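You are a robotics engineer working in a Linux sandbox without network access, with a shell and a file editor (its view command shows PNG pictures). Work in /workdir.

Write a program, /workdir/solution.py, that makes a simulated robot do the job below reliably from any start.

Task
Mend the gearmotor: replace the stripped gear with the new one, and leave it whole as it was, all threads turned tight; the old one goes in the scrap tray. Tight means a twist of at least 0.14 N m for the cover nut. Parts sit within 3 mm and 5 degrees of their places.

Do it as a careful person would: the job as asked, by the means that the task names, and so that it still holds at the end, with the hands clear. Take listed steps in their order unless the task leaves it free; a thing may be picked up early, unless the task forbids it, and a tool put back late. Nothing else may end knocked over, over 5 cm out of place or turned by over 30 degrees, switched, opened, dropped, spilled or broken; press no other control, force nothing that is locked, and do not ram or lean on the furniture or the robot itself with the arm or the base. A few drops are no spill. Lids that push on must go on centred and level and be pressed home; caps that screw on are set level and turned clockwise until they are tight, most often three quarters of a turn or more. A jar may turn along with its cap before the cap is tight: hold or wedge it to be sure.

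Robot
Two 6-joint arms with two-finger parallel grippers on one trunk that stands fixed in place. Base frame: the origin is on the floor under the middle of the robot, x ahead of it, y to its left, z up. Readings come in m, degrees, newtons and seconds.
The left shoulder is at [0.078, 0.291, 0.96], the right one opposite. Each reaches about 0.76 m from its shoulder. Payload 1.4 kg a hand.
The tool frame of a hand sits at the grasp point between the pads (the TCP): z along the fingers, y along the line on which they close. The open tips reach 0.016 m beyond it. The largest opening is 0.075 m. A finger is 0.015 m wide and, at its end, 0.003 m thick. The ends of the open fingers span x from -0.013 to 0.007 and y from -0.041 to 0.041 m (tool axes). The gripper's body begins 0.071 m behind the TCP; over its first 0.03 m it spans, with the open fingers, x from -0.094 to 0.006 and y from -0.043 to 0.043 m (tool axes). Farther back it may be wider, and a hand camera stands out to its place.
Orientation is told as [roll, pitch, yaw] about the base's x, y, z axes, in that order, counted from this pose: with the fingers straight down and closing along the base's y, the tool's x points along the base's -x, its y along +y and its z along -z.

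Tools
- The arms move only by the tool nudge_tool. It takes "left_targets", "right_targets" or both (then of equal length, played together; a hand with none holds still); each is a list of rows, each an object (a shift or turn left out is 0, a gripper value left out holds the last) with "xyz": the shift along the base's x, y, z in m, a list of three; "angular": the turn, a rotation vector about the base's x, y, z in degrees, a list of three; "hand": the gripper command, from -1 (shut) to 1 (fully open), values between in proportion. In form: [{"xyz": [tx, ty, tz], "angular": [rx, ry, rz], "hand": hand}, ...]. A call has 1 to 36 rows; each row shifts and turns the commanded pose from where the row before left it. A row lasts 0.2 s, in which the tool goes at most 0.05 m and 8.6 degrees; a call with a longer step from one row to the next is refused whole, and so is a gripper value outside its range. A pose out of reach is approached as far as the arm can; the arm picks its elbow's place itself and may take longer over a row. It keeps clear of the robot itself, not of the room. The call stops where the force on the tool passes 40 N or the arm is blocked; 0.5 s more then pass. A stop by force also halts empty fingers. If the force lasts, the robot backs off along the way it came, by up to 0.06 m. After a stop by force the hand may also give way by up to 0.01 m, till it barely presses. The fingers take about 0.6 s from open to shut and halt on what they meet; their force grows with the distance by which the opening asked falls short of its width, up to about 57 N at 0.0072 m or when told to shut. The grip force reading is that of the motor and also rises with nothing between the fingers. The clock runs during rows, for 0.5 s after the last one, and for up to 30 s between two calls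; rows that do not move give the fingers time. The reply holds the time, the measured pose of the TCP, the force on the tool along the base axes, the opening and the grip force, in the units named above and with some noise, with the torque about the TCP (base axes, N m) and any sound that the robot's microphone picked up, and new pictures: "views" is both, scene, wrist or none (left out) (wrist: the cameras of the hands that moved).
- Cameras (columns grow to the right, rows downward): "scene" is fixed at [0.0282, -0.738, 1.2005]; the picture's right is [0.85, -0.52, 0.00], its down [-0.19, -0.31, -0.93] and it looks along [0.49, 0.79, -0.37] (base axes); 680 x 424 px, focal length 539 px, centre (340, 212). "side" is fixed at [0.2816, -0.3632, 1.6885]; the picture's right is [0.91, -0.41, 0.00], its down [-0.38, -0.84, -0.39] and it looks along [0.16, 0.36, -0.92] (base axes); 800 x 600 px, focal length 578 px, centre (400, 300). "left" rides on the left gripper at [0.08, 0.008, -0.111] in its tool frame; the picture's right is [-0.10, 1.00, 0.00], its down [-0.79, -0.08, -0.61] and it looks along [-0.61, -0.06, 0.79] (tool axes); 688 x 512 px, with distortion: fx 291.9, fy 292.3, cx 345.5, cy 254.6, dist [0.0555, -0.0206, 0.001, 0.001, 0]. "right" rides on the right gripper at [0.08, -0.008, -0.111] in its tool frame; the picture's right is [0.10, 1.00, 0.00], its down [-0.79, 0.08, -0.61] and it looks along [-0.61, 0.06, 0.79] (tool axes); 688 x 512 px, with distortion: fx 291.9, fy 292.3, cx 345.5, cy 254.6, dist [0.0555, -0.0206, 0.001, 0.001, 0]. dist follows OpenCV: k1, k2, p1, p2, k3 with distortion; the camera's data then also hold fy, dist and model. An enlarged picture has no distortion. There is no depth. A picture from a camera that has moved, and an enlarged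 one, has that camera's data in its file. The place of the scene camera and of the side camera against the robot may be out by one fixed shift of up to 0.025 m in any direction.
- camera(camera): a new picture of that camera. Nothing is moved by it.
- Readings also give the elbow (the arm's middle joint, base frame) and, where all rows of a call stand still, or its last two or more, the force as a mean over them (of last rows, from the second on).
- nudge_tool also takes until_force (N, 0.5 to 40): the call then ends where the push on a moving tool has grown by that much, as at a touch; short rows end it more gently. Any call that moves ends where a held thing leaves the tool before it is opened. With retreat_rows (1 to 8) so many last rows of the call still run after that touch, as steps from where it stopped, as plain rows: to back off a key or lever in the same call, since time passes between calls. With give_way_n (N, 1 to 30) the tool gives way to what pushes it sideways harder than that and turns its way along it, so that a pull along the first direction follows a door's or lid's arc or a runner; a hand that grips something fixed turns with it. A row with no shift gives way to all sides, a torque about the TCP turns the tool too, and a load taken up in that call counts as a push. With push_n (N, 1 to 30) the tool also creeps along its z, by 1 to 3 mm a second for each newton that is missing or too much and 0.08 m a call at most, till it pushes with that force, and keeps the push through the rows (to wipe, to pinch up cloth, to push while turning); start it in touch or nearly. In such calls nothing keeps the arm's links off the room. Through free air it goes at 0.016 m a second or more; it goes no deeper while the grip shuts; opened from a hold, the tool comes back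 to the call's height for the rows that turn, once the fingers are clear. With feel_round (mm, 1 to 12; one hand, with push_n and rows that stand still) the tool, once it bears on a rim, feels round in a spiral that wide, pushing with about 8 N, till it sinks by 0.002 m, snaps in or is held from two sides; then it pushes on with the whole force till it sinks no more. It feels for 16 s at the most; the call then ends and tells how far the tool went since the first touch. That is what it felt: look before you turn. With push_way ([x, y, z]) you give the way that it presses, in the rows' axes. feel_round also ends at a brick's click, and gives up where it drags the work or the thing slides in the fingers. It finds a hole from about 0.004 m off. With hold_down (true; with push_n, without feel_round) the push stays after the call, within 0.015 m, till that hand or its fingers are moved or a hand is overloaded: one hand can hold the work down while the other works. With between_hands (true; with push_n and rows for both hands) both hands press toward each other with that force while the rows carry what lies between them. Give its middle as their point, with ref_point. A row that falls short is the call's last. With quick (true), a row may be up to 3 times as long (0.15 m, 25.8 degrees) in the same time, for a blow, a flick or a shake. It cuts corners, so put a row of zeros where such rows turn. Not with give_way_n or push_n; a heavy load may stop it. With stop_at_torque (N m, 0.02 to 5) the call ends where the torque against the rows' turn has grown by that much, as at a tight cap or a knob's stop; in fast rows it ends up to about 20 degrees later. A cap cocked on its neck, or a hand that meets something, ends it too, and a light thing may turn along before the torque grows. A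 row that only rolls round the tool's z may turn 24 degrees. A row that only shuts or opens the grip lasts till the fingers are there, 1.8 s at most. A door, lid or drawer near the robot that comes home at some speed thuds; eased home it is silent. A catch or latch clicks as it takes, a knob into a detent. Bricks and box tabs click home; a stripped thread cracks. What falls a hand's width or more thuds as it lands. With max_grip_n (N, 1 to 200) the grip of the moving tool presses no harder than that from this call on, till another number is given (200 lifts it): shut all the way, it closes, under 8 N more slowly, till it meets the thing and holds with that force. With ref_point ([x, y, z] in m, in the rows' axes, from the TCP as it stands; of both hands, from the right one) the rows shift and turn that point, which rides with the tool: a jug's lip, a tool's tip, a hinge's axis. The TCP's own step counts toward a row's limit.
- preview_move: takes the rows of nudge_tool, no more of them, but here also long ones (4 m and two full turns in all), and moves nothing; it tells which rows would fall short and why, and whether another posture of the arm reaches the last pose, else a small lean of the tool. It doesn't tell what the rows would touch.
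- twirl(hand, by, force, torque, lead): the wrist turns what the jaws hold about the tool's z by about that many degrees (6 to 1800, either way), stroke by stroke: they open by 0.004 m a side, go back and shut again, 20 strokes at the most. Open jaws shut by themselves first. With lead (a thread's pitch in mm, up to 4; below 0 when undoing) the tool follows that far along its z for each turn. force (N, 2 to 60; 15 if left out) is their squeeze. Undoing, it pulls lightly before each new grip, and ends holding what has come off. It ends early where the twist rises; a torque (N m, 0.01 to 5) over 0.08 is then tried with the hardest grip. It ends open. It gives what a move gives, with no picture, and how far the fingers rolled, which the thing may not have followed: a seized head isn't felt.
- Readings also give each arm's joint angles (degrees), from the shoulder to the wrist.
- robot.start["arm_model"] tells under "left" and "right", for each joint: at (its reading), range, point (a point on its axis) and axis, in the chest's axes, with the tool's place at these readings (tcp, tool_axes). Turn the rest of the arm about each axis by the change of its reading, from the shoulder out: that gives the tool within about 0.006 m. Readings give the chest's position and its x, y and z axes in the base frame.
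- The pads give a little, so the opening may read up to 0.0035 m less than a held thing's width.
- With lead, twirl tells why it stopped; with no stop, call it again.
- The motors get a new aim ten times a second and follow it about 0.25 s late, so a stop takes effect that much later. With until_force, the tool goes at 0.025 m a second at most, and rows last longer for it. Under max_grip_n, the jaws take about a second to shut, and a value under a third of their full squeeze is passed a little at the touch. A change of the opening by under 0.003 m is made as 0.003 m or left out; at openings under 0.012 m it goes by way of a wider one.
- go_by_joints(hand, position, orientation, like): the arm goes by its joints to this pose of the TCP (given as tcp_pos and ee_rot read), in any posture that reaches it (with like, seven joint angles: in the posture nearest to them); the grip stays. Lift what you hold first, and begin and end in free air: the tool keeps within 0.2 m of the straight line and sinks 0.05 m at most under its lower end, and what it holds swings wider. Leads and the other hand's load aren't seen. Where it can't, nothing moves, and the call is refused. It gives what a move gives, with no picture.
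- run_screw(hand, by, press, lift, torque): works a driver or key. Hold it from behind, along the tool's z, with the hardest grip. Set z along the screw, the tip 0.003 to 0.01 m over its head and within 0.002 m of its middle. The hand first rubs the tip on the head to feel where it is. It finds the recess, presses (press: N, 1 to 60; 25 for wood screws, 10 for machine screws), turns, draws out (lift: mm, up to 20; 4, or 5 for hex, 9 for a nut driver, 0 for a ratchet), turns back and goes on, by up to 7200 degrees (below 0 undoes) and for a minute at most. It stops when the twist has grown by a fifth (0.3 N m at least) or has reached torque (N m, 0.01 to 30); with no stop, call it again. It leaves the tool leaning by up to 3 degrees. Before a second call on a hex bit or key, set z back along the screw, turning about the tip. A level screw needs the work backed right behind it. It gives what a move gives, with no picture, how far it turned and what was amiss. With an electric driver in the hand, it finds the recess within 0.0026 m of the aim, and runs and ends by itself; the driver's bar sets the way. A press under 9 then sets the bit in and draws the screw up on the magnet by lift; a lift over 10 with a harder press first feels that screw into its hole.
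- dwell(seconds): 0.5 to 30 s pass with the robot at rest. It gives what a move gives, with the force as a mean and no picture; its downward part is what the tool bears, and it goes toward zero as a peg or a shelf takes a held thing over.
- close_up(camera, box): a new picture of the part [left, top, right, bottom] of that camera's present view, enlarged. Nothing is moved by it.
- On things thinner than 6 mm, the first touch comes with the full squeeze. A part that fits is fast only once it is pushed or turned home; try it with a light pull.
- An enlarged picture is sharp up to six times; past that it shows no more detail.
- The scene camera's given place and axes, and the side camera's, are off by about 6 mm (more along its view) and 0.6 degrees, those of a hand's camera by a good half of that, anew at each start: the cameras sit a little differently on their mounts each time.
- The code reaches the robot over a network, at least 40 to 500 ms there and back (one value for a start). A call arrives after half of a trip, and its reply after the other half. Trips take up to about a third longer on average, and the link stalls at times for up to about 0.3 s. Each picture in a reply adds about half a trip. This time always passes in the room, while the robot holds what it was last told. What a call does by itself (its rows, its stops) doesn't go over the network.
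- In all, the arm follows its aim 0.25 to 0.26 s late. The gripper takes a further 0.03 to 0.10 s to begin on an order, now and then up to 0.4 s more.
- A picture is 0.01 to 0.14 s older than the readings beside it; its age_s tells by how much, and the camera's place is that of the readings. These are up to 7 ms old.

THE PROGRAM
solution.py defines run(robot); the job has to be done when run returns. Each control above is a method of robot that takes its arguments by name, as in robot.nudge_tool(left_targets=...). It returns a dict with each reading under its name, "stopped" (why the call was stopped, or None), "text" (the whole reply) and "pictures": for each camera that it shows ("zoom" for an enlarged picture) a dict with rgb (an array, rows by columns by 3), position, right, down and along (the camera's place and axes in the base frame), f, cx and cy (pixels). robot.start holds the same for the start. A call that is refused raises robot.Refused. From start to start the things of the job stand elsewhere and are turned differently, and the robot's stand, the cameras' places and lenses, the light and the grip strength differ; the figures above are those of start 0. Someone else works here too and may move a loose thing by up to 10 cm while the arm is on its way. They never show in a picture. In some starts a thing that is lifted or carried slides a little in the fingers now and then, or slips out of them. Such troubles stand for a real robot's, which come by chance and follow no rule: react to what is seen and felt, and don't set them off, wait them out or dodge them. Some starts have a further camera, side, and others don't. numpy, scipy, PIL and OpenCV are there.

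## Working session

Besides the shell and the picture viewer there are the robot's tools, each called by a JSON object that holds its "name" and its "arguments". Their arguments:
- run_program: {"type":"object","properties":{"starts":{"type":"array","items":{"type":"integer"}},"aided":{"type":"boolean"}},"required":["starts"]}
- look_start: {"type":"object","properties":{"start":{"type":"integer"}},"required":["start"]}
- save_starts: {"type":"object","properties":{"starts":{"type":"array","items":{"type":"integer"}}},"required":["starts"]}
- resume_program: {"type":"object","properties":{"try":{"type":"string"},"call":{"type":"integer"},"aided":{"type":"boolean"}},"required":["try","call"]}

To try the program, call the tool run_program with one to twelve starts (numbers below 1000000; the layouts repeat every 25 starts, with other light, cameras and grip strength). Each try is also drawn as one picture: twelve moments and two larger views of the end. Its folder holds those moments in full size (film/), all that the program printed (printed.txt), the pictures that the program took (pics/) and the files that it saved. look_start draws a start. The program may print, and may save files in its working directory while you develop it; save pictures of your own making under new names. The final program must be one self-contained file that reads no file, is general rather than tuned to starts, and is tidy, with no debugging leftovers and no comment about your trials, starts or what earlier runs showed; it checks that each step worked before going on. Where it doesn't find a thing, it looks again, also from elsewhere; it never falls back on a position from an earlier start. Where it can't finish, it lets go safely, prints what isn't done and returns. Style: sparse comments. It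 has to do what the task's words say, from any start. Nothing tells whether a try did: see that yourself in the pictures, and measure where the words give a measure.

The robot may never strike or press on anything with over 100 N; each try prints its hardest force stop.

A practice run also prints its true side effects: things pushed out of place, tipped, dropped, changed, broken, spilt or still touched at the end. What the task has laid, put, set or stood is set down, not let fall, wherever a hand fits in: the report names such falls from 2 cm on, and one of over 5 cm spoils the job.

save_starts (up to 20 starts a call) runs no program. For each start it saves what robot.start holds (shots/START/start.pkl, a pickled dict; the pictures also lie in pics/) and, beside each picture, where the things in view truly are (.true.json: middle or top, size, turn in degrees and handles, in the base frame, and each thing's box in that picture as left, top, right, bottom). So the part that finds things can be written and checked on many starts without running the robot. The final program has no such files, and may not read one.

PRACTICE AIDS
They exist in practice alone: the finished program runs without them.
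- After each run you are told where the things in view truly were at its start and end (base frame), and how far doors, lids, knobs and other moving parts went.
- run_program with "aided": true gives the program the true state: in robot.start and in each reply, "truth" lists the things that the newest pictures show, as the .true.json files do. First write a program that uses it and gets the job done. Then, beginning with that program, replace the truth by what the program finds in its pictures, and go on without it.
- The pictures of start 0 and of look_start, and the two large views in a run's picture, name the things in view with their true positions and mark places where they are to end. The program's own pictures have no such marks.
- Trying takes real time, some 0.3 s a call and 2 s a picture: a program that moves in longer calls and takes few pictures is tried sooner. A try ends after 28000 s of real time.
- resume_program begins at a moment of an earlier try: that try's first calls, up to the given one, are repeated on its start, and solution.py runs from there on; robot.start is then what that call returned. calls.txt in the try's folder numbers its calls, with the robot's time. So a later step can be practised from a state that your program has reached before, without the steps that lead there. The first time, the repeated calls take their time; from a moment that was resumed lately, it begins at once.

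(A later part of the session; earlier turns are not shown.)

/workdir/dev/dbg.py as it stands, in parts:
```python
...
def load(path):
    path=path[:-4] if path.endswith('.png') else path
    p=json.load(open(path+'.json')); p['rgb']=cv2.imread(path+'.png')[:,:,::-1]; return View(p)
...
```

View /workdir/runs/010_start6/film.png

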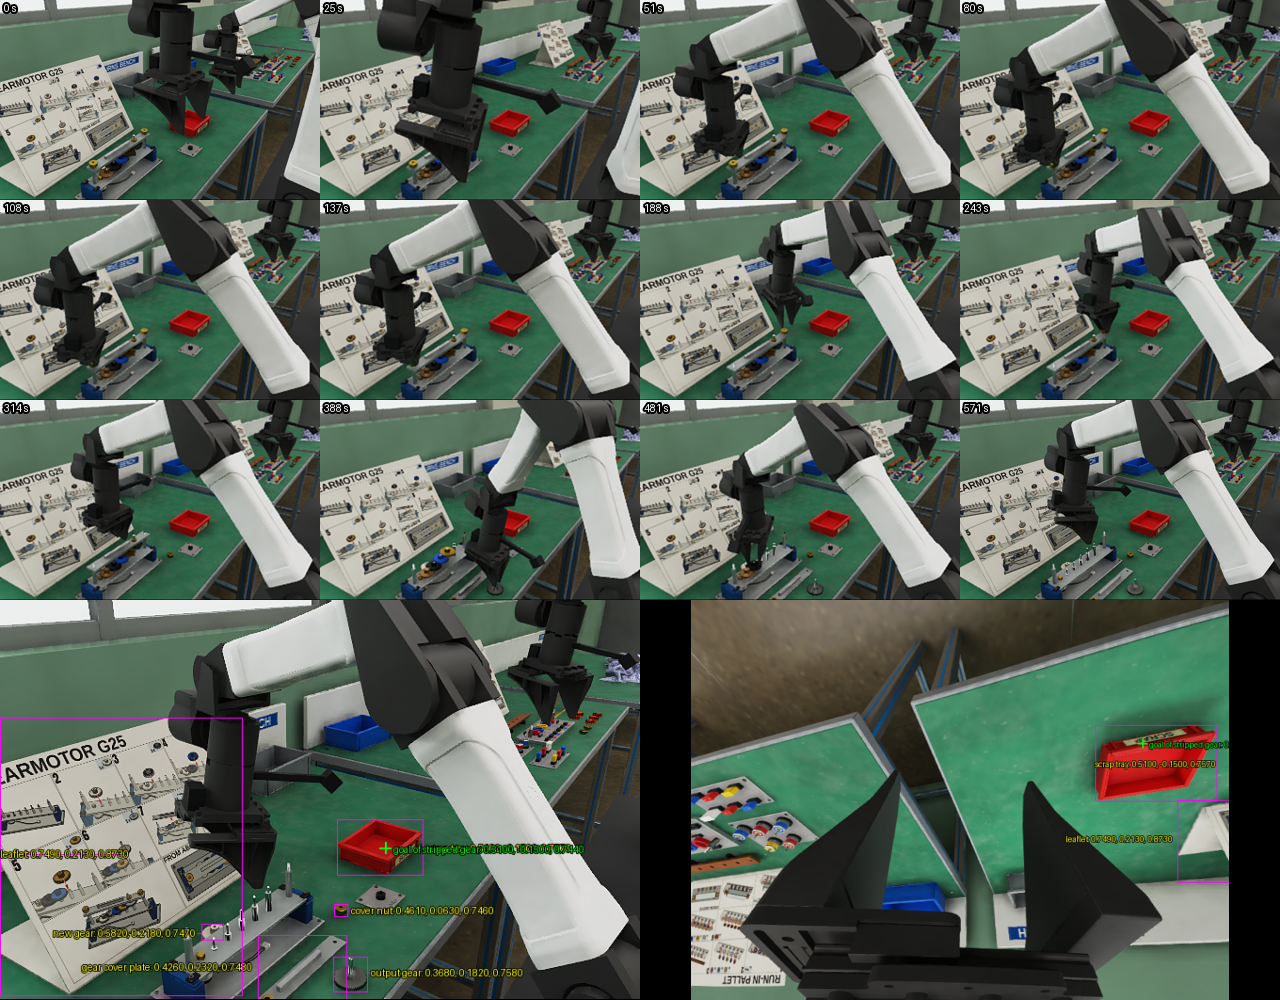

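```bash
cd /workdir; python3 - <<'E'
import json,glob,numpy as np
for s in range(25):
    d={}
    for f in glob.glob(f'shots/{s}/pics/*.true.json'):
        for x in json.load(open(f))['things']:
            if 'centre' in x: d[x['name']]=x
    g=lambda n:np.round(np.array(d[n]['centre'])*1000).astype(int) if n in d else None
    c=g('gear cover plate'); yaw=np.radians(d['gear cover plate']['yaw']); U=np.array([np.cos(yaw),np.sin(yaw)]); V=np.array([-U[1],U[0]])
    loc=lambda n:None if g(n) is None else (int((g(n)-c)[:2]@U),int((g(n)-c)[:2]@V),int(g(n)[2]),d[n].get('tilt'),d[n].get('yaw'))
    print(s,'motor',c[:2],d['gear cover plate']['yaw'],'old',loc('stripped gear')[:1],'new',loc('new gear'),'tray',loc('scrap tray'),'leaf',loc('leaflet'), 'side' if glob.glob(f'shots/{s}/pics/*side*') else '')
E
cat runs/010_start6/printed.txt | grep -v fix | head -120
```

```text
0 motor [510  80] -90.0 old (-57,) new (174, -135, 747, 0, 123.0) tray (380, 0, 757, 0, -90.0) leaf None side
1 motor [460 180] -90.0 old (-57,) new (209, 7, 747, 0, -23.0) tray (380, 0, 757, 0, -90.0) leaf (101, 238, 873, 0, -91.0) side
2 motor [410 130] -90.0 old (-57,) new (278, -66, 750, 10, -134.0) tray (380, 0, 757, 0, -90.0) leaf (-16, 290, 873, 0, -107.0) side
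3 motor [510 130] -90.0 old (-57,) new (53, -128, 747, 0, 103.0) tray (380, 0, 757, 0, -90.0) leaf None side
4 motor [460  80] -90.0 old (-57,) new (70, -85, 747, 0, 57.0) tray (380, 0, 757, 0, -90.0) leaf None side
5 motor [460  30] -90.0 old (-57,) new (73, 94, 747, 0, -126.0) tray (316, -22, 757, 0, -153.0) leaf None side
6 motor [510 230] -90.0 old (-57,) new (12, 72, 747, 0, -110.0) tray (380, 0, 757, 0, -90.0) leaf None side
7 motor [460  80] -90.0 old (-57,) new (287, -167, 747, 0, 95.0) tray (380, 0, 757, 0, -90.0) leaf None side
8 motor [410 130] -90.0 old (-57,) new (320, -55, 747, 0, -11.0) tray (205, 28, 757, 0, -71.0) leaf (-12, 277, 873, 0, -81.0) side
9 motor [460 130] -90.0 old (-57,) new (90, 80, 747, 0, -20.0) tray (380, 0, 757, 0, -90.0) leaf (21, 251, 873, 0, -85.0) side
10 motor [460 230] -90.0 old (-57,) new (-83, -63, 747, 0, -137.0) tray (380, 0, 757, 0, -90.0) leaf None side
11 motor [510 180] -90.0 old (-57,) new (269, -27, 747, 0, -26.0) tray (380, 0, 757, 0, -90.0) leaf (12, 175, 873, 0, -97.0) side
12 motor [460  30] -90.0 old (-57,) new (-85, -86, 747, 0, -87.0) tray (380, 0, 757, 0, -90.0) leaf None side
13 motor [460 130] -90.0 old (-57,) new (213, -92, 751, 0, -112.0) tray (380, 0, 757, 0, -90.0) leaf (-18, 199, 873, 0, -80.0) side
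14 motor [510 180] -90.0 old (-57,) new (156, -108, 747, 0, 26.0) tray (380, 0, 757, 0, -90.0) leaf (-46, 202, 873, 0, -90.0) side
15 motor [510  80] -90.0 old (-57,) new (55, -64, 747, 0, 9.0) tray (254, 25, 757, 0, -61.0) leaf None side
16 motor [ 488 -233] -135.0 old (-56,) new (85, 62, 751, 14, 100.0) tray (380, 0, 757, 0, -135.0) leaf (59, 287, 873, 0, -149.0) side
17 motor [ 453 -198] -135.0 old (-56,) new (74, 72, 747, 0, 170.0) tray (380, 0, 757, 0, -135.0) leaf (120, 249, 873, 0, -129.0) side
18 motor [510 130] -90.0 old (-57,) new (-36, 53, 753, 20, -88.0) tray (380, 0, 757, 0, -90.0) leaf None side
19 motor [510 130] -90.0 old (-57,) new (-15, -74, 747, 0, -44.0) tray (223, 40, 757, 0, -51.0) leaf None side
20 motor [410 180] -90.0 old (-57,) new (191, -23, 747, 0, -34.0) tray (380, 0, 757, 0, -90.0) leaf (19, 250, 873, 0, -99.0) side
21 motor [460  80] -90.0 old (-57,) new (140, -79, 747, 0, -61.0) tray (223, 42, 757, 0, 147.0) leaf None side
22 motor [510 130] -90.0 old (-57,) new (0, -106, 747, 0, -34.0) tray (380, 0, 757, 0, -90.0) leaf None side
23 motor [510  30] -90.0 old (-57,) new (131, -60, 752, 15, 2.0) tray (380, 0, 757, 0, -90.0) leaf None side
24 motor [460  80] -90.0 old (-57,) new (289, -156, 747, 0, 14.0) tray (380, 0, 757, 0, -90.0) leaf (-32, 170, 873, 0, -90.0) side
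calibrated True [  82.77    7.77 -111.82]
calibrated True [ 75.46  -8.94 -98.19]
anchor True
anchor False
motor [505.55 232.06 740.  ] -88.98683506176046
real 104.82124972343445
   choose cover [(np.float64(1.7), 'l', 0), (np.float64(1.65), 'l', 10), (np.float64(1.6), 'l', 20), (np.float64(1.55), 'l', 30), (-9.0, 'r', 0), (-9.0, 'r', 10), (-9.0, 'r', 20), (-9.0, 'r', 30)]
cover spot [ -1.38 -81.54  -0.  ]
plan left 0 -112.28932640042214 117.71067359957786
   80.0 left stroke 0 0.5 up 0.4 tips [-98.32  -1.01 104.4 ] w 18.3 F [ 3.   0.3 -4.6] T [ 0.   -0.13  0.  ] 
   87.0 left stroke 1 1.0 up -0.4 tips [-97.3   -0.84 104.1 ] w 18.6 F [-1.1 -1.1 -3.6] T [ 0.06 -0.16 -0.02] 
   94.3 left stroke 2 1.5 up -0.1 tips [-96.74  -1.22 104.9 ] w 18.3 F [-2.6 -0.5 -4.1] T [-0.04 -0.08 -0.01] 
  101.2 left stroke 3 2.0 up 0.2 tips [-98.08  -0.59 105.69] w 18.6 F [ 4.4  0.9 -3.4] T [ 0.06 -0.13  0.02] 
  108.4 left stroke 4 2.6 up -0.0 tips [-98.11  -0.5  106.02] w 18.6 F [ 3.8 -0.1 -3.7] T [ 0.06 -0.06 -0.08] 
  115.4 left stroke 5 3.1 up -0.2 tips [-96.75  -1.01 106.4 ] w 18.3 F [-0.2 -0.2 -4. ] T [-0.03 -0.13  0.  ] 
  122.5 left stroke 6 3.6 up -0.3 tips [-96.67  -1.48 106.81] w 18.6 F [-0.9 -0.1 -5.9] T [ 0.05 -0.16 -0.05] 
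  129.8 left stroke 7 4.1 up 0.1 tips [-96.88  -0.69 107.72] w 18.3 F [ 2.5 -0.3 -3.5] T [-0.05 -0.11 -0.06] 
  136.7 left stroke 8 4.6 up 0.7 tips [-99.69  -1.61 108.81] w 18.6 F [ 4.2  0.3 -4.3] T [ 0.12 -0.05  0.01] 
  143.6 left stroke 9 5.1 up 9.5 tips [-97.47   0.1  118.15] w 18.3 F [ 1.1  0.1 -0.8] T [ 0.05 -0.04  0.02] 
  145.1 left lifted 8 tips [-97.11  -0.38 128.54] w 18.3 F [0.  0.2 0. ] T [ 0.01 -0.02 -0.04] 
  146.4 left lifted 16 tips [-97.32  -0.8  133.83] w 18.3 F [-0.2  0.3 -1.3] T [ 0.   -0.02 -0.02] 
  148.2 left lifted 28 tips [-97.37  -0.79 148.81] w 18.3 F [-0.8 -0.5 -0.9] T [ 0.02 -0.04 -0.02] 
  159.0 left over bench tips [-166.2   -46.44   10.02] w 18.3 F [-0.9 -0.1 -0.1] T [ 0.    0.01 -0.04] 
  160.4 left down 2 foot 3.8 tips [-168.06  -44.24    8.32] w 18.3 F [-1.9 -0.4  1. ] T [-0.04  0.   -0.05] 
  161.9 left down -1 foot 3.8 tips [-167.36  -44.05    8.33] w 18.3 F [-0.8  0.   2.9] T [ 0.03 -0.01  0.01] 
  163.3 left down -4 foot 3.6 tips [-167.96  -44.14    8.12] w 18.3 F [-3.4 -0.9  4.3] T [ 0.02 -0.02  0.02] 
real 435.3910496234894
plan left 10 -129.016029065701 90.98397093429901
  207.4 left stroke 0 0.5 up 0.1 tips [ 97.8   -1.66 104.98] w 18.3 F [-2.6  1.1 -7.7] T [-0.03  0.09 -0.08] 
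  214.6 left stroke 1 1.0 up -1.2 tips [ 98.71  -1.51 104.17] w 18.3 F [-1.5  1.4 -5.9] T [ 0.03  0.29 -0.06] 
  221.8 left stroke 2 1.5 up -0.9 tips [ 99.31  -1.34 104.98] w 18.6 F [ 3.1 -1.3 -5.4] T [ 0.    0.2  -0.06] 
  228.8 left stroke 3 2.0 up 0.0 tips [ 98.63  -1.26 106.37] w 18.6 F [ 4.3 -0.6 -5.7] T [ 0.    0.32 -0.09] 
  236.2 left stroke 4 2.4 up -0.5 tips [ 98.29  -0.3  106.36] w 18.6 F [ 3.5 -1.6 -1.8] T [ 0.03 -0.05  0.03] 
  243.3 left stroke 5 2.9 up -2.0 tips [ 97.5   -1.02 105.27] w 18.9 F [-4.3  1.4 -5.7] T [-0.07 -0.11  0.01] 
  250.4 left stroke 6 3.4 up -1.3 tips [100.22  -0.9  106.45] w 18.6 F [ 3.2 -1.7 -4.6] T [-0.06  0.05  0.  ] 
  257.9 left stroke 7 3.9 up -1.6 tips [ 98.46  -1.3  106.66] w 18.3 F [-0.5  0.5 -5.6] T [ 0.02 -0.01 -0.01] 
  265.0 left stroke 8 4.4 up -2.3 tips [ 98.18  -1.15 106.47] w 18.6 F [-2.7  0.7 -5. ] T [ 0.02  0.25 -0.04] 
  272.1 left stroke 9 4.9 up -1.9 tips [ 99.67  -1.13 107.36] w 18.3 F [ 1.9 -0.4 -6.3] T [ 0.04  0.01 -0.06] 
  279.2 left stroke 10 5.4 up 4.1 tips [ 98.26  -2.32 113.87] w 18.3 F [-1.9  1.5 -1.2] T [-0.05 -0.03 -0.01] 
  280.8 left lifted 8 tips [ 97.68  -2.89 119.27] w 18.3 F [-1.7  0.2 -1.3] T [-0.03  0.03  0.01] 
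  282.2 left lifted 16 tips [ 99.78  -3.14 127.16] w 18.3 F [2.8 0.1 0.8] T [ 0.03  0.01 -0.04] 
  283.9 left lifted 28 tips [ 97.71  -2.54 139.07] w 18.3 F [-1.4  0.9 -0.7] T [ 0.01 -0.01  0.  ] 
  295.8 left over bench tips [166.24 -49.48  12.66] w 18.3 F [0.1 0.  0. ] T [-0.02  0.01 -0.01] 
  297.3 left down 2 foot 1.1 tips [166.69 -49.67   6.49] w 18.3 F [-0.6  0.   0.2] T [ 0.01 -0.02 -0.02] 
  298.6 left down -1 foot -0.9 tips [166.06 -49.84   4.46] w 18.3 F [-0.3  0.1  1.2] T [ 0.01 -0.05  0.  ] 
  299.8 left down -4 foot -1.1 tips [166.74 -50.24   4.26] w 18.3 F [-0.3 -0.2  2.6] T [-0.02 -0.04  0.  ] 
  301.3 left down -7 foot -1.2 tips [165.92 -49.63   4.16] w 18.3 F [-1.5  1.1  3.8] T [ 0.01 -0.01  0.01] 
real 761.099796295166
  320.7 left at cover tips [ -0.17  -0.21 100.54] w 19.5 F [ 0.9 -1.4 -1.3] T [ 0.   -0.01  0.  ] 
  322.2 left gripped tips [  0.13   0.08 100.33] w 7.2 F [-1.  -0.6  0.5] T [ 0.04 -0.01 -0.02] 
  322.2 left gripped tips [  0.29  -0.03 100.35] w 7.2 F [-1.  -0.6  0.5] T [ 0.04 -0.01 -0.02] 
  325.0 left lifted 8 tips [ -0.21  -0.64 103.43] w 7.2 F [ 0.5 -0.4 -2.3] T [-0.02 -0.03  0.  ] 
  326.6 left lifted 16 tips [  1.4   -0.82 112.92] w 7.2 F [ 0.4  0.5 -2.5] T [-0.04 -0.01 -0.01] 
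  328.3 left lifted 28 tips [  0.18  -1.24 124.49] w 7.2 F [ 0.1  0.1 -2.2] T [ 0.02 -0.01 -0.01] 
  343.6 left over bench tips [ -0.68 -83.47  12.89] w 7.2 F [-0.2  0.3 -0.3] T [-0.02  0.01 -0.02] 
  344.9 left down 2 foot 0.6 tips [ -0.72 -84.03   7.99] w 7.2 F [-1.3  1.2  2.4] T [-0.11  0.09 -0.02] 
  346.2 left down -1 foot 0.7 tips [ -0.72 -83.92   8.09] w 7.2 F [0.  0.1 3.2] T [-0.07  0.09  0.  ] 
real 857.0319783687592
   choose output gear [(np.float64(1.39), 'l', 0), (np.float64(1.93), 'l', 10), (np.float64(1.88), 'l', 20), (np.float64(1.84), 'l', 30), (-9.0, 'r', 0), (-9.0, 'r', 10), (-9.0, 'r', 20), (-9.0, 'r', 30)]
  365.4 left at output gear tips [ 50.92  -0.22 101.81] w 17.4 F [ 3.7 -1.2  0.2] T [-0.01 -0.02 -0.01] 
  366.8 left gripped tips [ 50.25  -0.27 101.54] w 4.8 F [ 1.2 -0.5 -0.3] T [-0.01  0.01  0.05] 
  366.8 left gripped tips [ 51.51  -1.04 100.99] w 4.8 F [ 1.2 -0.5 -0.3] T [-0.01  0.01  0.05] 
  369.6 left lifted 8 tips [ 51.31  -1.48 106.08] w 4.8 F [ 0.2  0.8 -2.1] T [-0.02 -0.04  0.03] 
  371.1 left lifted 16 tips [ 51.21  -2.83 113.97] w 4.8 F [-0.4 -0.2 -0.4] T [ 0.   -0.03 -0.02] 
  372.8 left lifted 28 tips [ 51.06  -2.74 125.84] w 4.8 F [-0.6 -0.4 -0.3] T [ 0.01 -0.05 -0.01] 
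  382.9 left over bench tips [  46.31 -142.37   29.6 ] w 4.8 F [-0.7  0.3 -0.7] T [ 0.02 -0.02  0.  ] 
  384.4 left down 2 foot 2.3 tips [  46.24 -142.38   22.29] w 4.8 F [-1.7  1.   0.1] T [ 0.03 -0.01 -0.01] 
  385.7 left down -1 foot 1.4 tips [  45.98 -142.79   21.39] w 4.8 F [-0.7  0.8  3.1] T [-0.01 -0.06  0.  ] 
real 941.861430644989
   choose gold gear [(np.float64(1.75), 'l', 0), (np.float64(1.94), 'l', 10), (np.float64(1.91), 'l', 20), (np.float64(1.87), 'l', 30), (-9.0, 'r', 0), (-9.0, 'r', 10), (-9.0, 'r', 20), (-9.0, 'r', 30)]
  402.4 left at gold gear tips [21.96  0.1  81.  ] w 23.7 F [-3.3  0.8  0.6] T [0.01 0.01 0.02] 
  403.8 left gripped tips [22.44 -0.03 80.89] w 12.6 F [ 1.1  1.  -1. ] T [ 0.01  0.04 -0.01] 
  403.8 left gripped tips [22.41 -0.22 80.89] w 12.6 F [ 1.1  1.  -1. ] T [ 0.01  0.04 -0.01] 
  406.5 left lifted 8 tips [21.71 -0.27 85.99] w 12.6 F [-3.6  1.  -2. ] T [ 0.05 -0.01  0.  ] 
  408.0 left lifted 16 tips [22.25 -0.1  93.  ] w 12.6 F [-0.1  0.2 -0.9] T [ 0.02 -0.01  0.  ] 
  409.7 left lifted 28 tips [ 22.64  -1.37 105.37] w 12.6 F [ 0.2  0.4 -0.8] T [-0.02  0.   -0.03] 
  419.8 left over bench tips [ -26.83 -154.22   13.51] w 12.6 F [ 0.3  0.  -0.3] T [-0.03  0.   -0.01] 
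  421.1 left down 2 foot 0.3 tips [ -26.94 -155.45    7.23] w 12.6 F [-0.4  0.2 -0.4] T [-0.01 -0.01 -0.01] 
  422.3 left down -1 foot 0.2 tips [ -27.23 -153.97    7.11] w 12.6 F [-1.1  1.   2.7] T [0.   0.03 0.  ] 
  423.6 left down -4 foot 0.0 tips [ -26.2  -154.38    6.92] w 12.6 F [-1.7  1.1  6.9] T [-0.1  -0.08 -0.05] 
real 1028.2529935836792
   choose blue gear [(np.float64(1.8), 'l', 0), (np.float64(1.9), 'l', 10), (np.float64(1.79), 'l', 20), (np.float64(1.75), 'l', 30), (-9.0, 'r', 0), (-9.0, 'r', 10), (-9.0, 'r', 20), (-9.0, 'r', 30)]
  441.1 left at blue gear tips [-5.47 -0.19 73.31] w 24.6 F [-0.7  0.1 -0.1] T [0.02 0.01 0.  ] 
  442.6 left gripped tips [-4.48  0.02 73.51] w 10.5 F [-0.8  0.7 -0.5] T [ 0.05 -0.01  0.05] 
  442.6 left gripped tips [-4.74  0.13 73.18] w 10.5 F [-0.8  0.7 -0.5] T [ 0.05 -0.01  0.05] 
  445.5 left lifted 8 tips [-4.94  0.32 77.65] w 10.5 F [ 0.3  0.5 -0.3] T [-0.02  0.01 -0.01] 
  447.1 left lifted 16 tips [-4.51  0.52 87.14] w 10.5 F [-0.1 -0.1 -1.2] T [-0.02  0.   -0.03] 
  448.8 left lifted 28 tips [ -4.85   0.45 100.24] w 10.5 F [ 0.4 -0.2 -0.6] T [-0.01  0.01 -0.02] 
  459.8 left over bench tips [ -98.41 -153.72   13.15] w 10.5 F [-1.1 -1.3  0.3] T [ 0.01  0.   -0.02] 
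  461.1 left down 2 foot 1.6 tips [ -97.98 -151.88    7.82] w 10.5 F [ 0.1 -0.4  2.3] T [-0.01  0.01  0.01] 
  462.4 left down -1 foot 1.7 tips [ -98.46 -151.97    7.92] w 10.5 F [0.7 0.  3.3] T [0.02 0.07 0.  ] 
real 1124.4558317661285
   choose black gear [(np.float64(1.8), 'l', 0), (np.float64(1.87), 'l', 10), (np.float64(1.8), 'l', 20), (np.float64(1.75), 'l', 30), (-9.0, 'r', 0), (-9.0, 'r', 10), (-9.0, 'r', 20), (-9.0, 'r', 30)]
  485.7 left at black gear tips [-30.04   0.16  67.24] w 25.5 F [ 3.9 -0.8 -0.1] T [-0.01  0.03  0.04] 
  487.2 left gripped tips [-31.4    0.49  66.74] w 10.5 F [ 0.5  0.  -1.1] T [ 0.03 -0.02  0.  ] 
  487.2 left gripped tips [-31.     0.45  66.37] w 10.5 F [ 0.5  0.  -1.1] T [ 0.03 -0.02  0.  ] 
  490.0 left lifted 8 tips [-31.27   0.4   72.61] w 10.5 F [-1.5  0.5 -0.8] T [-0.01 -0.04  0.  ] 
  491.6 left lifted 16 tips [-30.9    0.63  81.15] w 10.5 F [-3.4  1.1 -0.9] T [ 0.   -0.04 -0.01] 
  493.4 left lifted 28 tips [-31.5    0.75  91.27] w 10.5 F [-0.1  0.1 -0.3] T [ 0.01  0.   -0.02] 
  504.3 left over bench tips [-179.26    4.27   13.51] w 10.5 F [ 0.   0.3 -0.2] T [-0.03  0.    0.  ] 
  505.6 left down 2 foot 1.9 tips [-180.4     4.8     8.29] w 10.5 F [ 0.1 -0.1  0.3] T [ 0.04  0.03 -0.01] 
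  507.0 left down -1 foot 0.8 tips [-179.08    5.14    7.15] w 10.5 F [1.4 0.  3.2] T [ 0.    0.04 -0.02] 
real 1238.8567521572113
   choose stripped gear [(np.float64(1.72), 'l', 0), (np.float64(1.9), 'l', 10), (np.float64(1.8), 'l', 20), (np.float64(1.59), 'l', 30), (-9.0, 'r', 0), (-9.0, 'r', 10), (-9.0, 'r', 20), (-9.0, 'r', 30)]
  524.2 left at stripped gear tips [-57.33  -0.62  59.53] w 25.5 F [ 0.  -0.3  0.6] T [-0.04  0.02 -0.01] 
  525.7 left gripped tips [-57.91  -0.82  59.21] w 10.5 F [ 0.5  0.3 -0.2] T [-0.02 -0.01 -0.02] 
  525.7 left gripped tips [-58.    -0.44  59.32] w 10.5 F [ 0.5  0.3 -0.2] T [-0.02 -0.01 -0.02] 
  528.7 left lifted 8 tips [-58.3   -0.71  64.78] w 10.5 F [-0.2  0.4 -0.8] T [-0.03 -0.02 -0.03] 
  530.1 left lifted 16 tips [-57.78  -0.73  73.54] w 10.5 F [ 0.7  0.5 -0.1] T [0.02 0.01 0.  ] 
  531.9 left lifted 28 tips [-58.68  -0.74  85.46] w 10.5 F [-0.4  0.  -0.3] T [ 0.01 -0.01  0.  ] 
  542.4 left over bench tips [-158.03 -102.63   14.5 ] w 10.5 F [1.2 0.8 0. ] T [-0.02  0.04  0.01] 
  543.8 left down 2 foot 1.6 tips [-156.89 -103.52    7.87] w 10.5 F [ 0.1 -0.3  0.2] T [ 0.03  0.   -0.01] 
  545.2 left down -1 foot 0.2 tips [-157.49 -103.51    6.5 ] w 10.5 F [-1.4  0.2  1.7] T [ 0.    0.07 -0.01] 
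  546.4 left down -4 foot -0.0 tips [-157.39 -103.51    6.3 ] w 10.5 F [-1.3  0.2  3.7] T [-0.03  0.09 -0.03] 
real 1349.2301216125488
```

```bash
cd /workdir; grep -v '   fix' runs/010_start20/printed.txt | cut -c1-260 | tail -32; tail -8 runs/010_start20/calls.txt; ls runs/010_start20/film runs/010_start20/pics | tail -20
```

```text
  120.7 left lifted 16 tips [-96.87   3.   130.34] w 18.6 F [ 0.  -1.3 -0.5] T [0.02 0.02 0.02] 
  122.0 left lifted 28 tips [-96.3    1.41 141.16] w 18.6 F [-0.2  0.3 -1. ] T [-0.01 -0.02  0.03] 
  129.8 left over bench tips [-166.98   -1.65   10.18] w 18.6 F [-1.  -0.6 -0.8] T [ 0.    0.   -0.01] 
  130.7 left down 2 foot -0.2 tips [-167.09   -0.97    4.34] w 18.6 F [ 0.4  0.1 -0.7] T [ 0.    0.   -0.01] 
  131.7 left down -1 foot -1.5 tips [-166.98   -1.29    3.02] w 18.6 F [0.2 0.5 0.6] T [ 0.01 -0.01  0.03] 
  132.7 left down -4 foot -2.6 tips [-167.28   -0.94    1.93] w 18.6 F [0.5 0.  3.5] T [-0.02  0.02  0.  ] 
real 391.89852809906006
plan left 0 -148.45939392337579 86.54060607662421
  165.9 left stroke 0 0.5 up -0.2 tips [ 99.82  -1.41 103.82] w 18.6 F [-0.3  0.  -3.3] T [-0.12 -0.28 -0.05] 
  172.8 left stroke 1 1.0 up -0.1 tips [ 99.89  -1.14 104.42] w 18.9 F [ 1.3 -0.6 -2.5] T [-0.05 -0.29 -0.06] 
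  179.6 left stroke 2 1.6 up 0.4 tips [ 98.54  -1.39 105.44] w 18.3 F [-1.7  1.4 -2.9] T [-0.12 -0.23 -0.04] 
  186.2 left stroke 3 2.1 up -0.1 tips [ 99.87  -1.09 105.53] w 18.6 F [-0.7  0.2 -2.2] T [-0.1  -0.3  -0.06] 
  193.0 left stroke 4 2.6 up 0.2 tips [ 98.66  -0.95 106.34] w 18.6 F [-1.2  1.3 -3. ] T [-0.13 -0.24 -0.02] 
  199.9 left stroke 5 3.1 up 1.5 tips [ 97.16  -0.17 108.17] w 18.3 F [ 3.1 -2.  -2.8] T [ 0.02 -0.06 -0.01] 
  206.5 left stroke 6 3.7 up 1.2 tips [ 98.2   -0.77 108.37] w 18.9 F [ 2.4 -1.5 -3. ] T [-0.05 -0.01 -0.02] 
  213.3 left stroke 7 4.2 up 1.2 tips [ 98.62  -0.9  108.86] w 18.3 F [ 1.2 -0.6 -2.8] T [-0.06 -0.11 -0.02] 
  220.0 left stroke 8 4.7 up 1.5 tips [ 97.18  -1.25 109.66] w 18.6 F [ 0.5  0.6 -3.9] T [-0.03 -0.25 -0.09] 
  226.8 left stroke 9 5.2 up 7.2 tips [ 98.48  -2.   115.92] w 18.6 F [-1.4  1.1 -1. ] T [-0.01 -0.04 -0.01] 
  227.9 left lifted 8 tips [ 97.82  -3.85 124.01] w 18.6 F [ 0.1  0.  -0.6] T [-0.02 -0.01 -0.02] 
  229.1 left lifted 16 tips [ 97.78  -3.38 133.25] w 18.6 F [ 0.9 -0.2 -0.5] T [-0.04  0.    0.02] 
  230.3 left lifted 28 tips [ 96.94  -3.79 143.27] w 18.6 F [-0.2 -0.4 -0.3] T [ 0.02  0.   -0.02] 
   follow: stopped in row 30 (left hand): the held thing left the tool; the commanded pose is now the measured one False ['time: 238.4', "left joints allow a turn about the tool's z of: [120.0, -120.0]", 'stopped in row 30 (left hand): the held thing left the 
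Traceback (most recent call last):
  File "/workdir/dev/exp5.py", line 22, in run
    h.set_down(arm,T,pitch); print('real',time.time()-t0)
    ~~~~~~~~~~^^^^^^^^^^^^^
  File "/workdir/dev/job.py", line 157, in set_down
    self.travel(arm, shifted(H, 45 * Z))
    ~~~~~~~~~~~^^^^^^^^^^^^^^^^^^^^^^^^^
  File "/workdir/dev/job.py", line 47, in travel
    raise Trouble(f'the {arm.side} arm was stopped on its way')
arm.Trouble: the left arm was stopped on its way
104 226.8 s nudge_tool
105 227.9 s nudge_tool
106 229.1 s nudge_tool
107 230.3 s nudge_tool
108 231.2 s nudge_tool
109 231.3 s camera
110 231.4 s close_up
111 238.4 s nudge_tool
088_zoom.json
088_zoom.png
097_left.json
097_left.png
098_zoom.json
098_zoom.png
100_left.json
100_left.png
104_left.json
104_left.png
106_left.json
106_left.png
115_left.json
115_left.png
116_zoom.json
116_zoom.png
136_left.json
136_left.png
137_zoom.json
137_zoom.png
```

View /workdir/runs/010_start20/film.png

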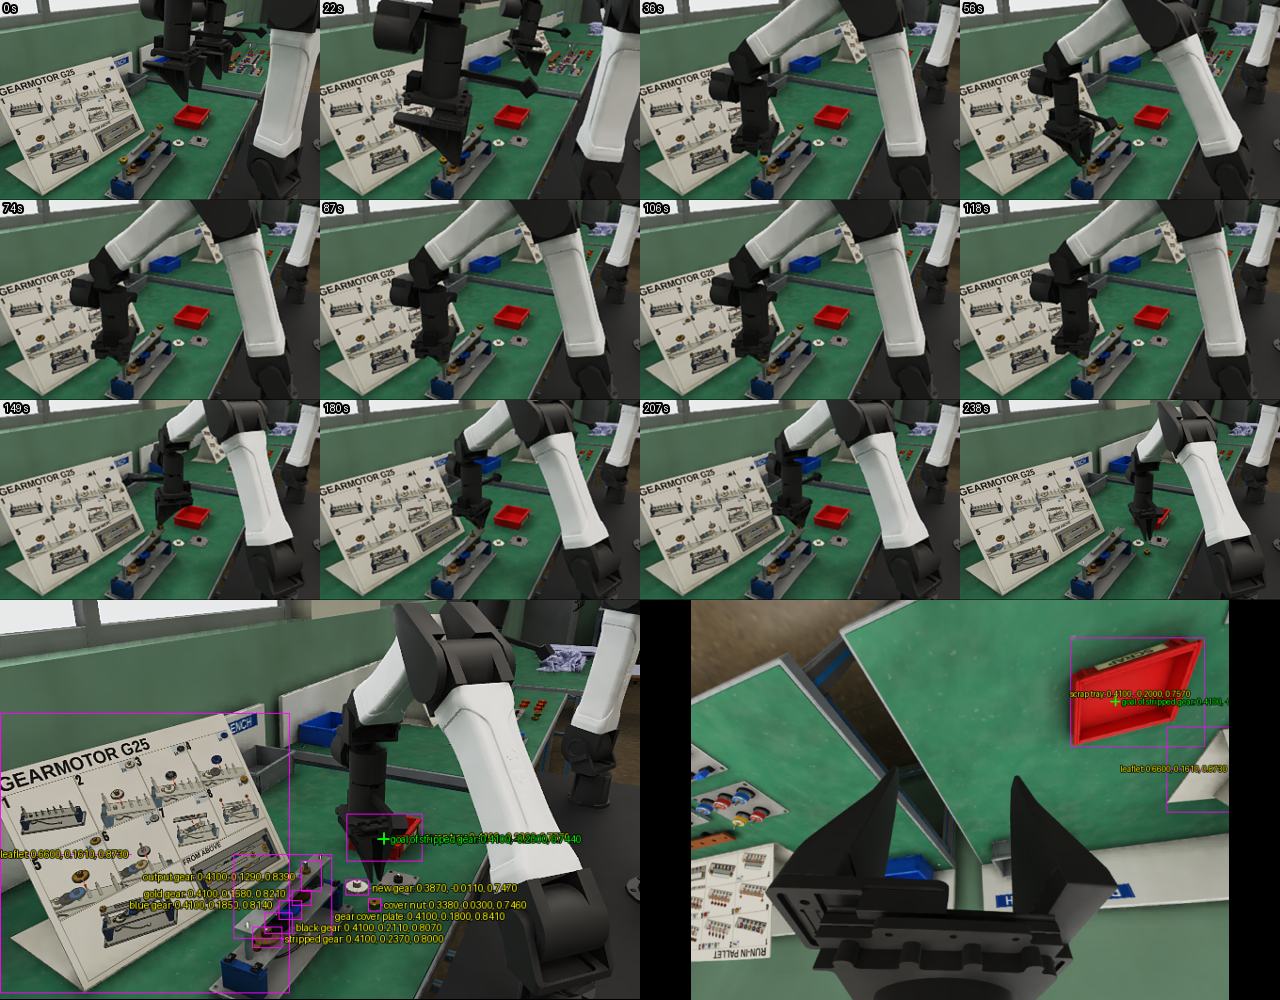

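```bash
cd /workdir; cat dev/cal6.py; cat dev/exp6.py; cat dev/mont.py; head -c 1500 runs/011_start0/printed.txt
```

```text
from refine import *
S=shots('010_start6')+shots('010_start23')
sc=Scene(); P={p.name:p for p in sc.parts}
D=dict(L=108.,W=14.,a=-60.,b=30.3,w=4.,top=16.,c=1.2,bu=51.3,br=8.,bt=11.,bore=3.5,hole=3.,th=6.)
def model(d):
    rib=block((d['a'],d['b']),(-d['w'],d['w']),(4,d['top']),STEEL,d['c']); rib.sharp=True
    return [block((-d['L'],d['L']),(-d['W'],d['W']),(0,d['th']),STEEL),rib,Round(d['bu'],0,d['br'],6,d['bt'],BRASS),Round(d['bu'],0,d['bore'],d['bt']-.05,d['bt']+.05,BLACK)]+[Round(98*k,0,d['hole'],5.95,6.05,MAT) for k in(-1,1)]
sets=[]
for s in S:
    st,W=s['parts']['cover']
    if st or (W is None and s['held']!='cover'): continue
    T=inv(s['camera'])@s['hold'] if s['held']=='cover' else inv(s['eye'])@W
    M=inv(s['eye'])@s['motor']
    oth=[(finger_solids(s['views'][0].width),inv(s['camera'])),(sc.frame,M)]+([(P[s['held']].solids,inv(s['camera'])@s['hold'])] if s['held'] and s['held']!='cover' else [])
    v=s['views'][0]
    if v.inside(v.project(apply(T,P['cover'].points))).mean()<.6: continue
    T,_,met=track(s['views'],model(D),T,np.diag([3,3,2,.7,.7,1.7])**2,lambda T:oth)
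    if met>.75: sets.append(dict(views=s['views'],T=T,others=oth,tag=s['tag']))
refine(model,D,[k for k in D if k not in('c','W','L')],sets,iters=4,scales=(2.5,2,1.5,1,1))
ss=[s for s in sets if 'cover' in s['tag']]
mont([overlay(s['views'][1],[(model(D),s['T'],s['others'])],2) for s in (ss[0],ss[2],ss[-1],sets[7])],'/tmp/m1.png',2,(800,595))
from job import *
import pickle
def run(robot):
    arms=[Arm(robot,'left'),Arm(robot,'right')]; L=[]
    rng=np.random.default_rng(1)
    def send(tag,paths,rest=0):
        rows={}
        for a,path in zip(arms,paths):
            rs=[]
            for q in path:
                T=a.chain.frames(q)[0]
                rs.append({'xyz':((T-a.command)[:3,3]/1000).tolist(),'angular':turn_of(T[:3,:3]@a.command[:3,:3].T).tolist()}); a.command=T
            rows[a.side+'_targets']=rs+[{}]*rest
        r=robot.nudge_tool(**rows)
        if r['stopped'] or 'reach' in r['text']: print(tag,r['stopped'],[l for l in r['text'].split('\n') if 'reach' in l])
        for a in arms: a.note(r)
        L.append(dict(tag=tag,t=r['time'],cmd=[a.chain.joints(a.command)[0] for a in arms],q=[a.q for a in arms],F=[a.force for a in arms],T=[a.torque for a in arms],C=[a.command for a in arms],R=[a.reading for a in arms]))
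    def ramp(tag,goals,n=None,rest=0):
        q0=[a.chain.joints(a.command)[0] for a in arms]
        n=n or int(max(np.abs(g-q).max() for g,q in zip(goals,q0))/3.5)+1
        send(tag,[[q+(g-q)*s for s in np.arange(1,n+1)/n] for q,g in zip(q0,goals)],rest)
    ramp('still',[a.q for a in arms],2)
    for az,reach,z,pitch,roll in[(10,270,240,0,0),(10,340,200,0,0),(15,420,215,0,40),(20,430,225,20,-40),(35,300,170,10,60),(35,250,200,0,-60),(40,380,170,30,0),(30,450,215,30,30),(10,330,260,20,0)]:
        goals=[]
        for a in arms:
            s=np.sign(a.chain.base[1])
            goals.append(a.chain.joints(hand_at(a.chain.base*[1,1,0]+rot(Z*az*s)@[reach,0,BENCH+z],az*s+roll,pitch))[0])
        ramp('go',goals)
        w=np.array([1,1,-1,1,1,1.])
        for d,n in((2,3),(2.3,1),(2.6,1),(-2,5),(-2.3,1),(-2.6,1)): ramp('up' if d>0 else 'down',[g+d*w for g in goals],n)
        send('dither',[[g+w*d*(-1)**k for k,d in enumerate(np.linspace(1.6,0,9)) for _ in range(2)] for g in goals])
        ramp('rest',goals,3)
    pickle.dump(dict(L=L,chains=[a.chain for a in arms]),open('log.pkl','wb'))
import cv2,sys,numpy as np
def mont(ims,out,cols=3,size=(688,512),gamma=1.0,labels=None):
    o=[]
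    for i,im in enumerate(ims):
        lab=None
        if isinstance(im,str): lab=im.split('/')[-1][:-4]; im=cv2.imread(im)
        if labels: lab=labels[i]
        im=cv2.resize(im,size,interpolation=cv2.INTER_AREA)
        if gamma!=1: im=(255*(im/255.)**gamma).astype(np.uint8)
        if lab: cv2.putText(im,str(lab),(4,16),0,0.5,(0,255,255),1,cv2.LINE_AA)
        o.append(im)
    while len(o)%cols: o.append(np.zeros_like(o[0]))
    cv2.imwrite(out,np.vstack([np.hstack(o[i:i+cols]) for i in range(0,len(o),cols)]))
if __name__=='__main__':
    out,cols,w,h,g=sys.argv[1],int(sys.argv[2]),int(sys.argv[3]),int(sys.argv[4]),float(sys.argv[5])
    mont(sys.argv[6:],out,cols,(w,h),g)
go None ['left hand out of reach, approached as far as the arm can: row 10 (row 10: joint 4 at its end (1 is at the shoulder); short by 0.009 m and 4.0 degrees)', 'right hand out of reach, approached as far as the arm can: row 10 (row 10: joint 4 at its end (1 is at the shoulder); short by 0.008 m and 3.0 degrees)']
up None ['right hand out of reach, approached as far as the arm can: row 3 (row 3: joint 4 at its end (1 is at the shoulder); short by 0.008 m and 1.0 degrees)']
up None ['left hand out of reach, approached as far as the arm can: row 1 (row 1: joint 4 at its end (1 is at the shoulder); short by 0.003 m and 1.0 degrees)']
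```

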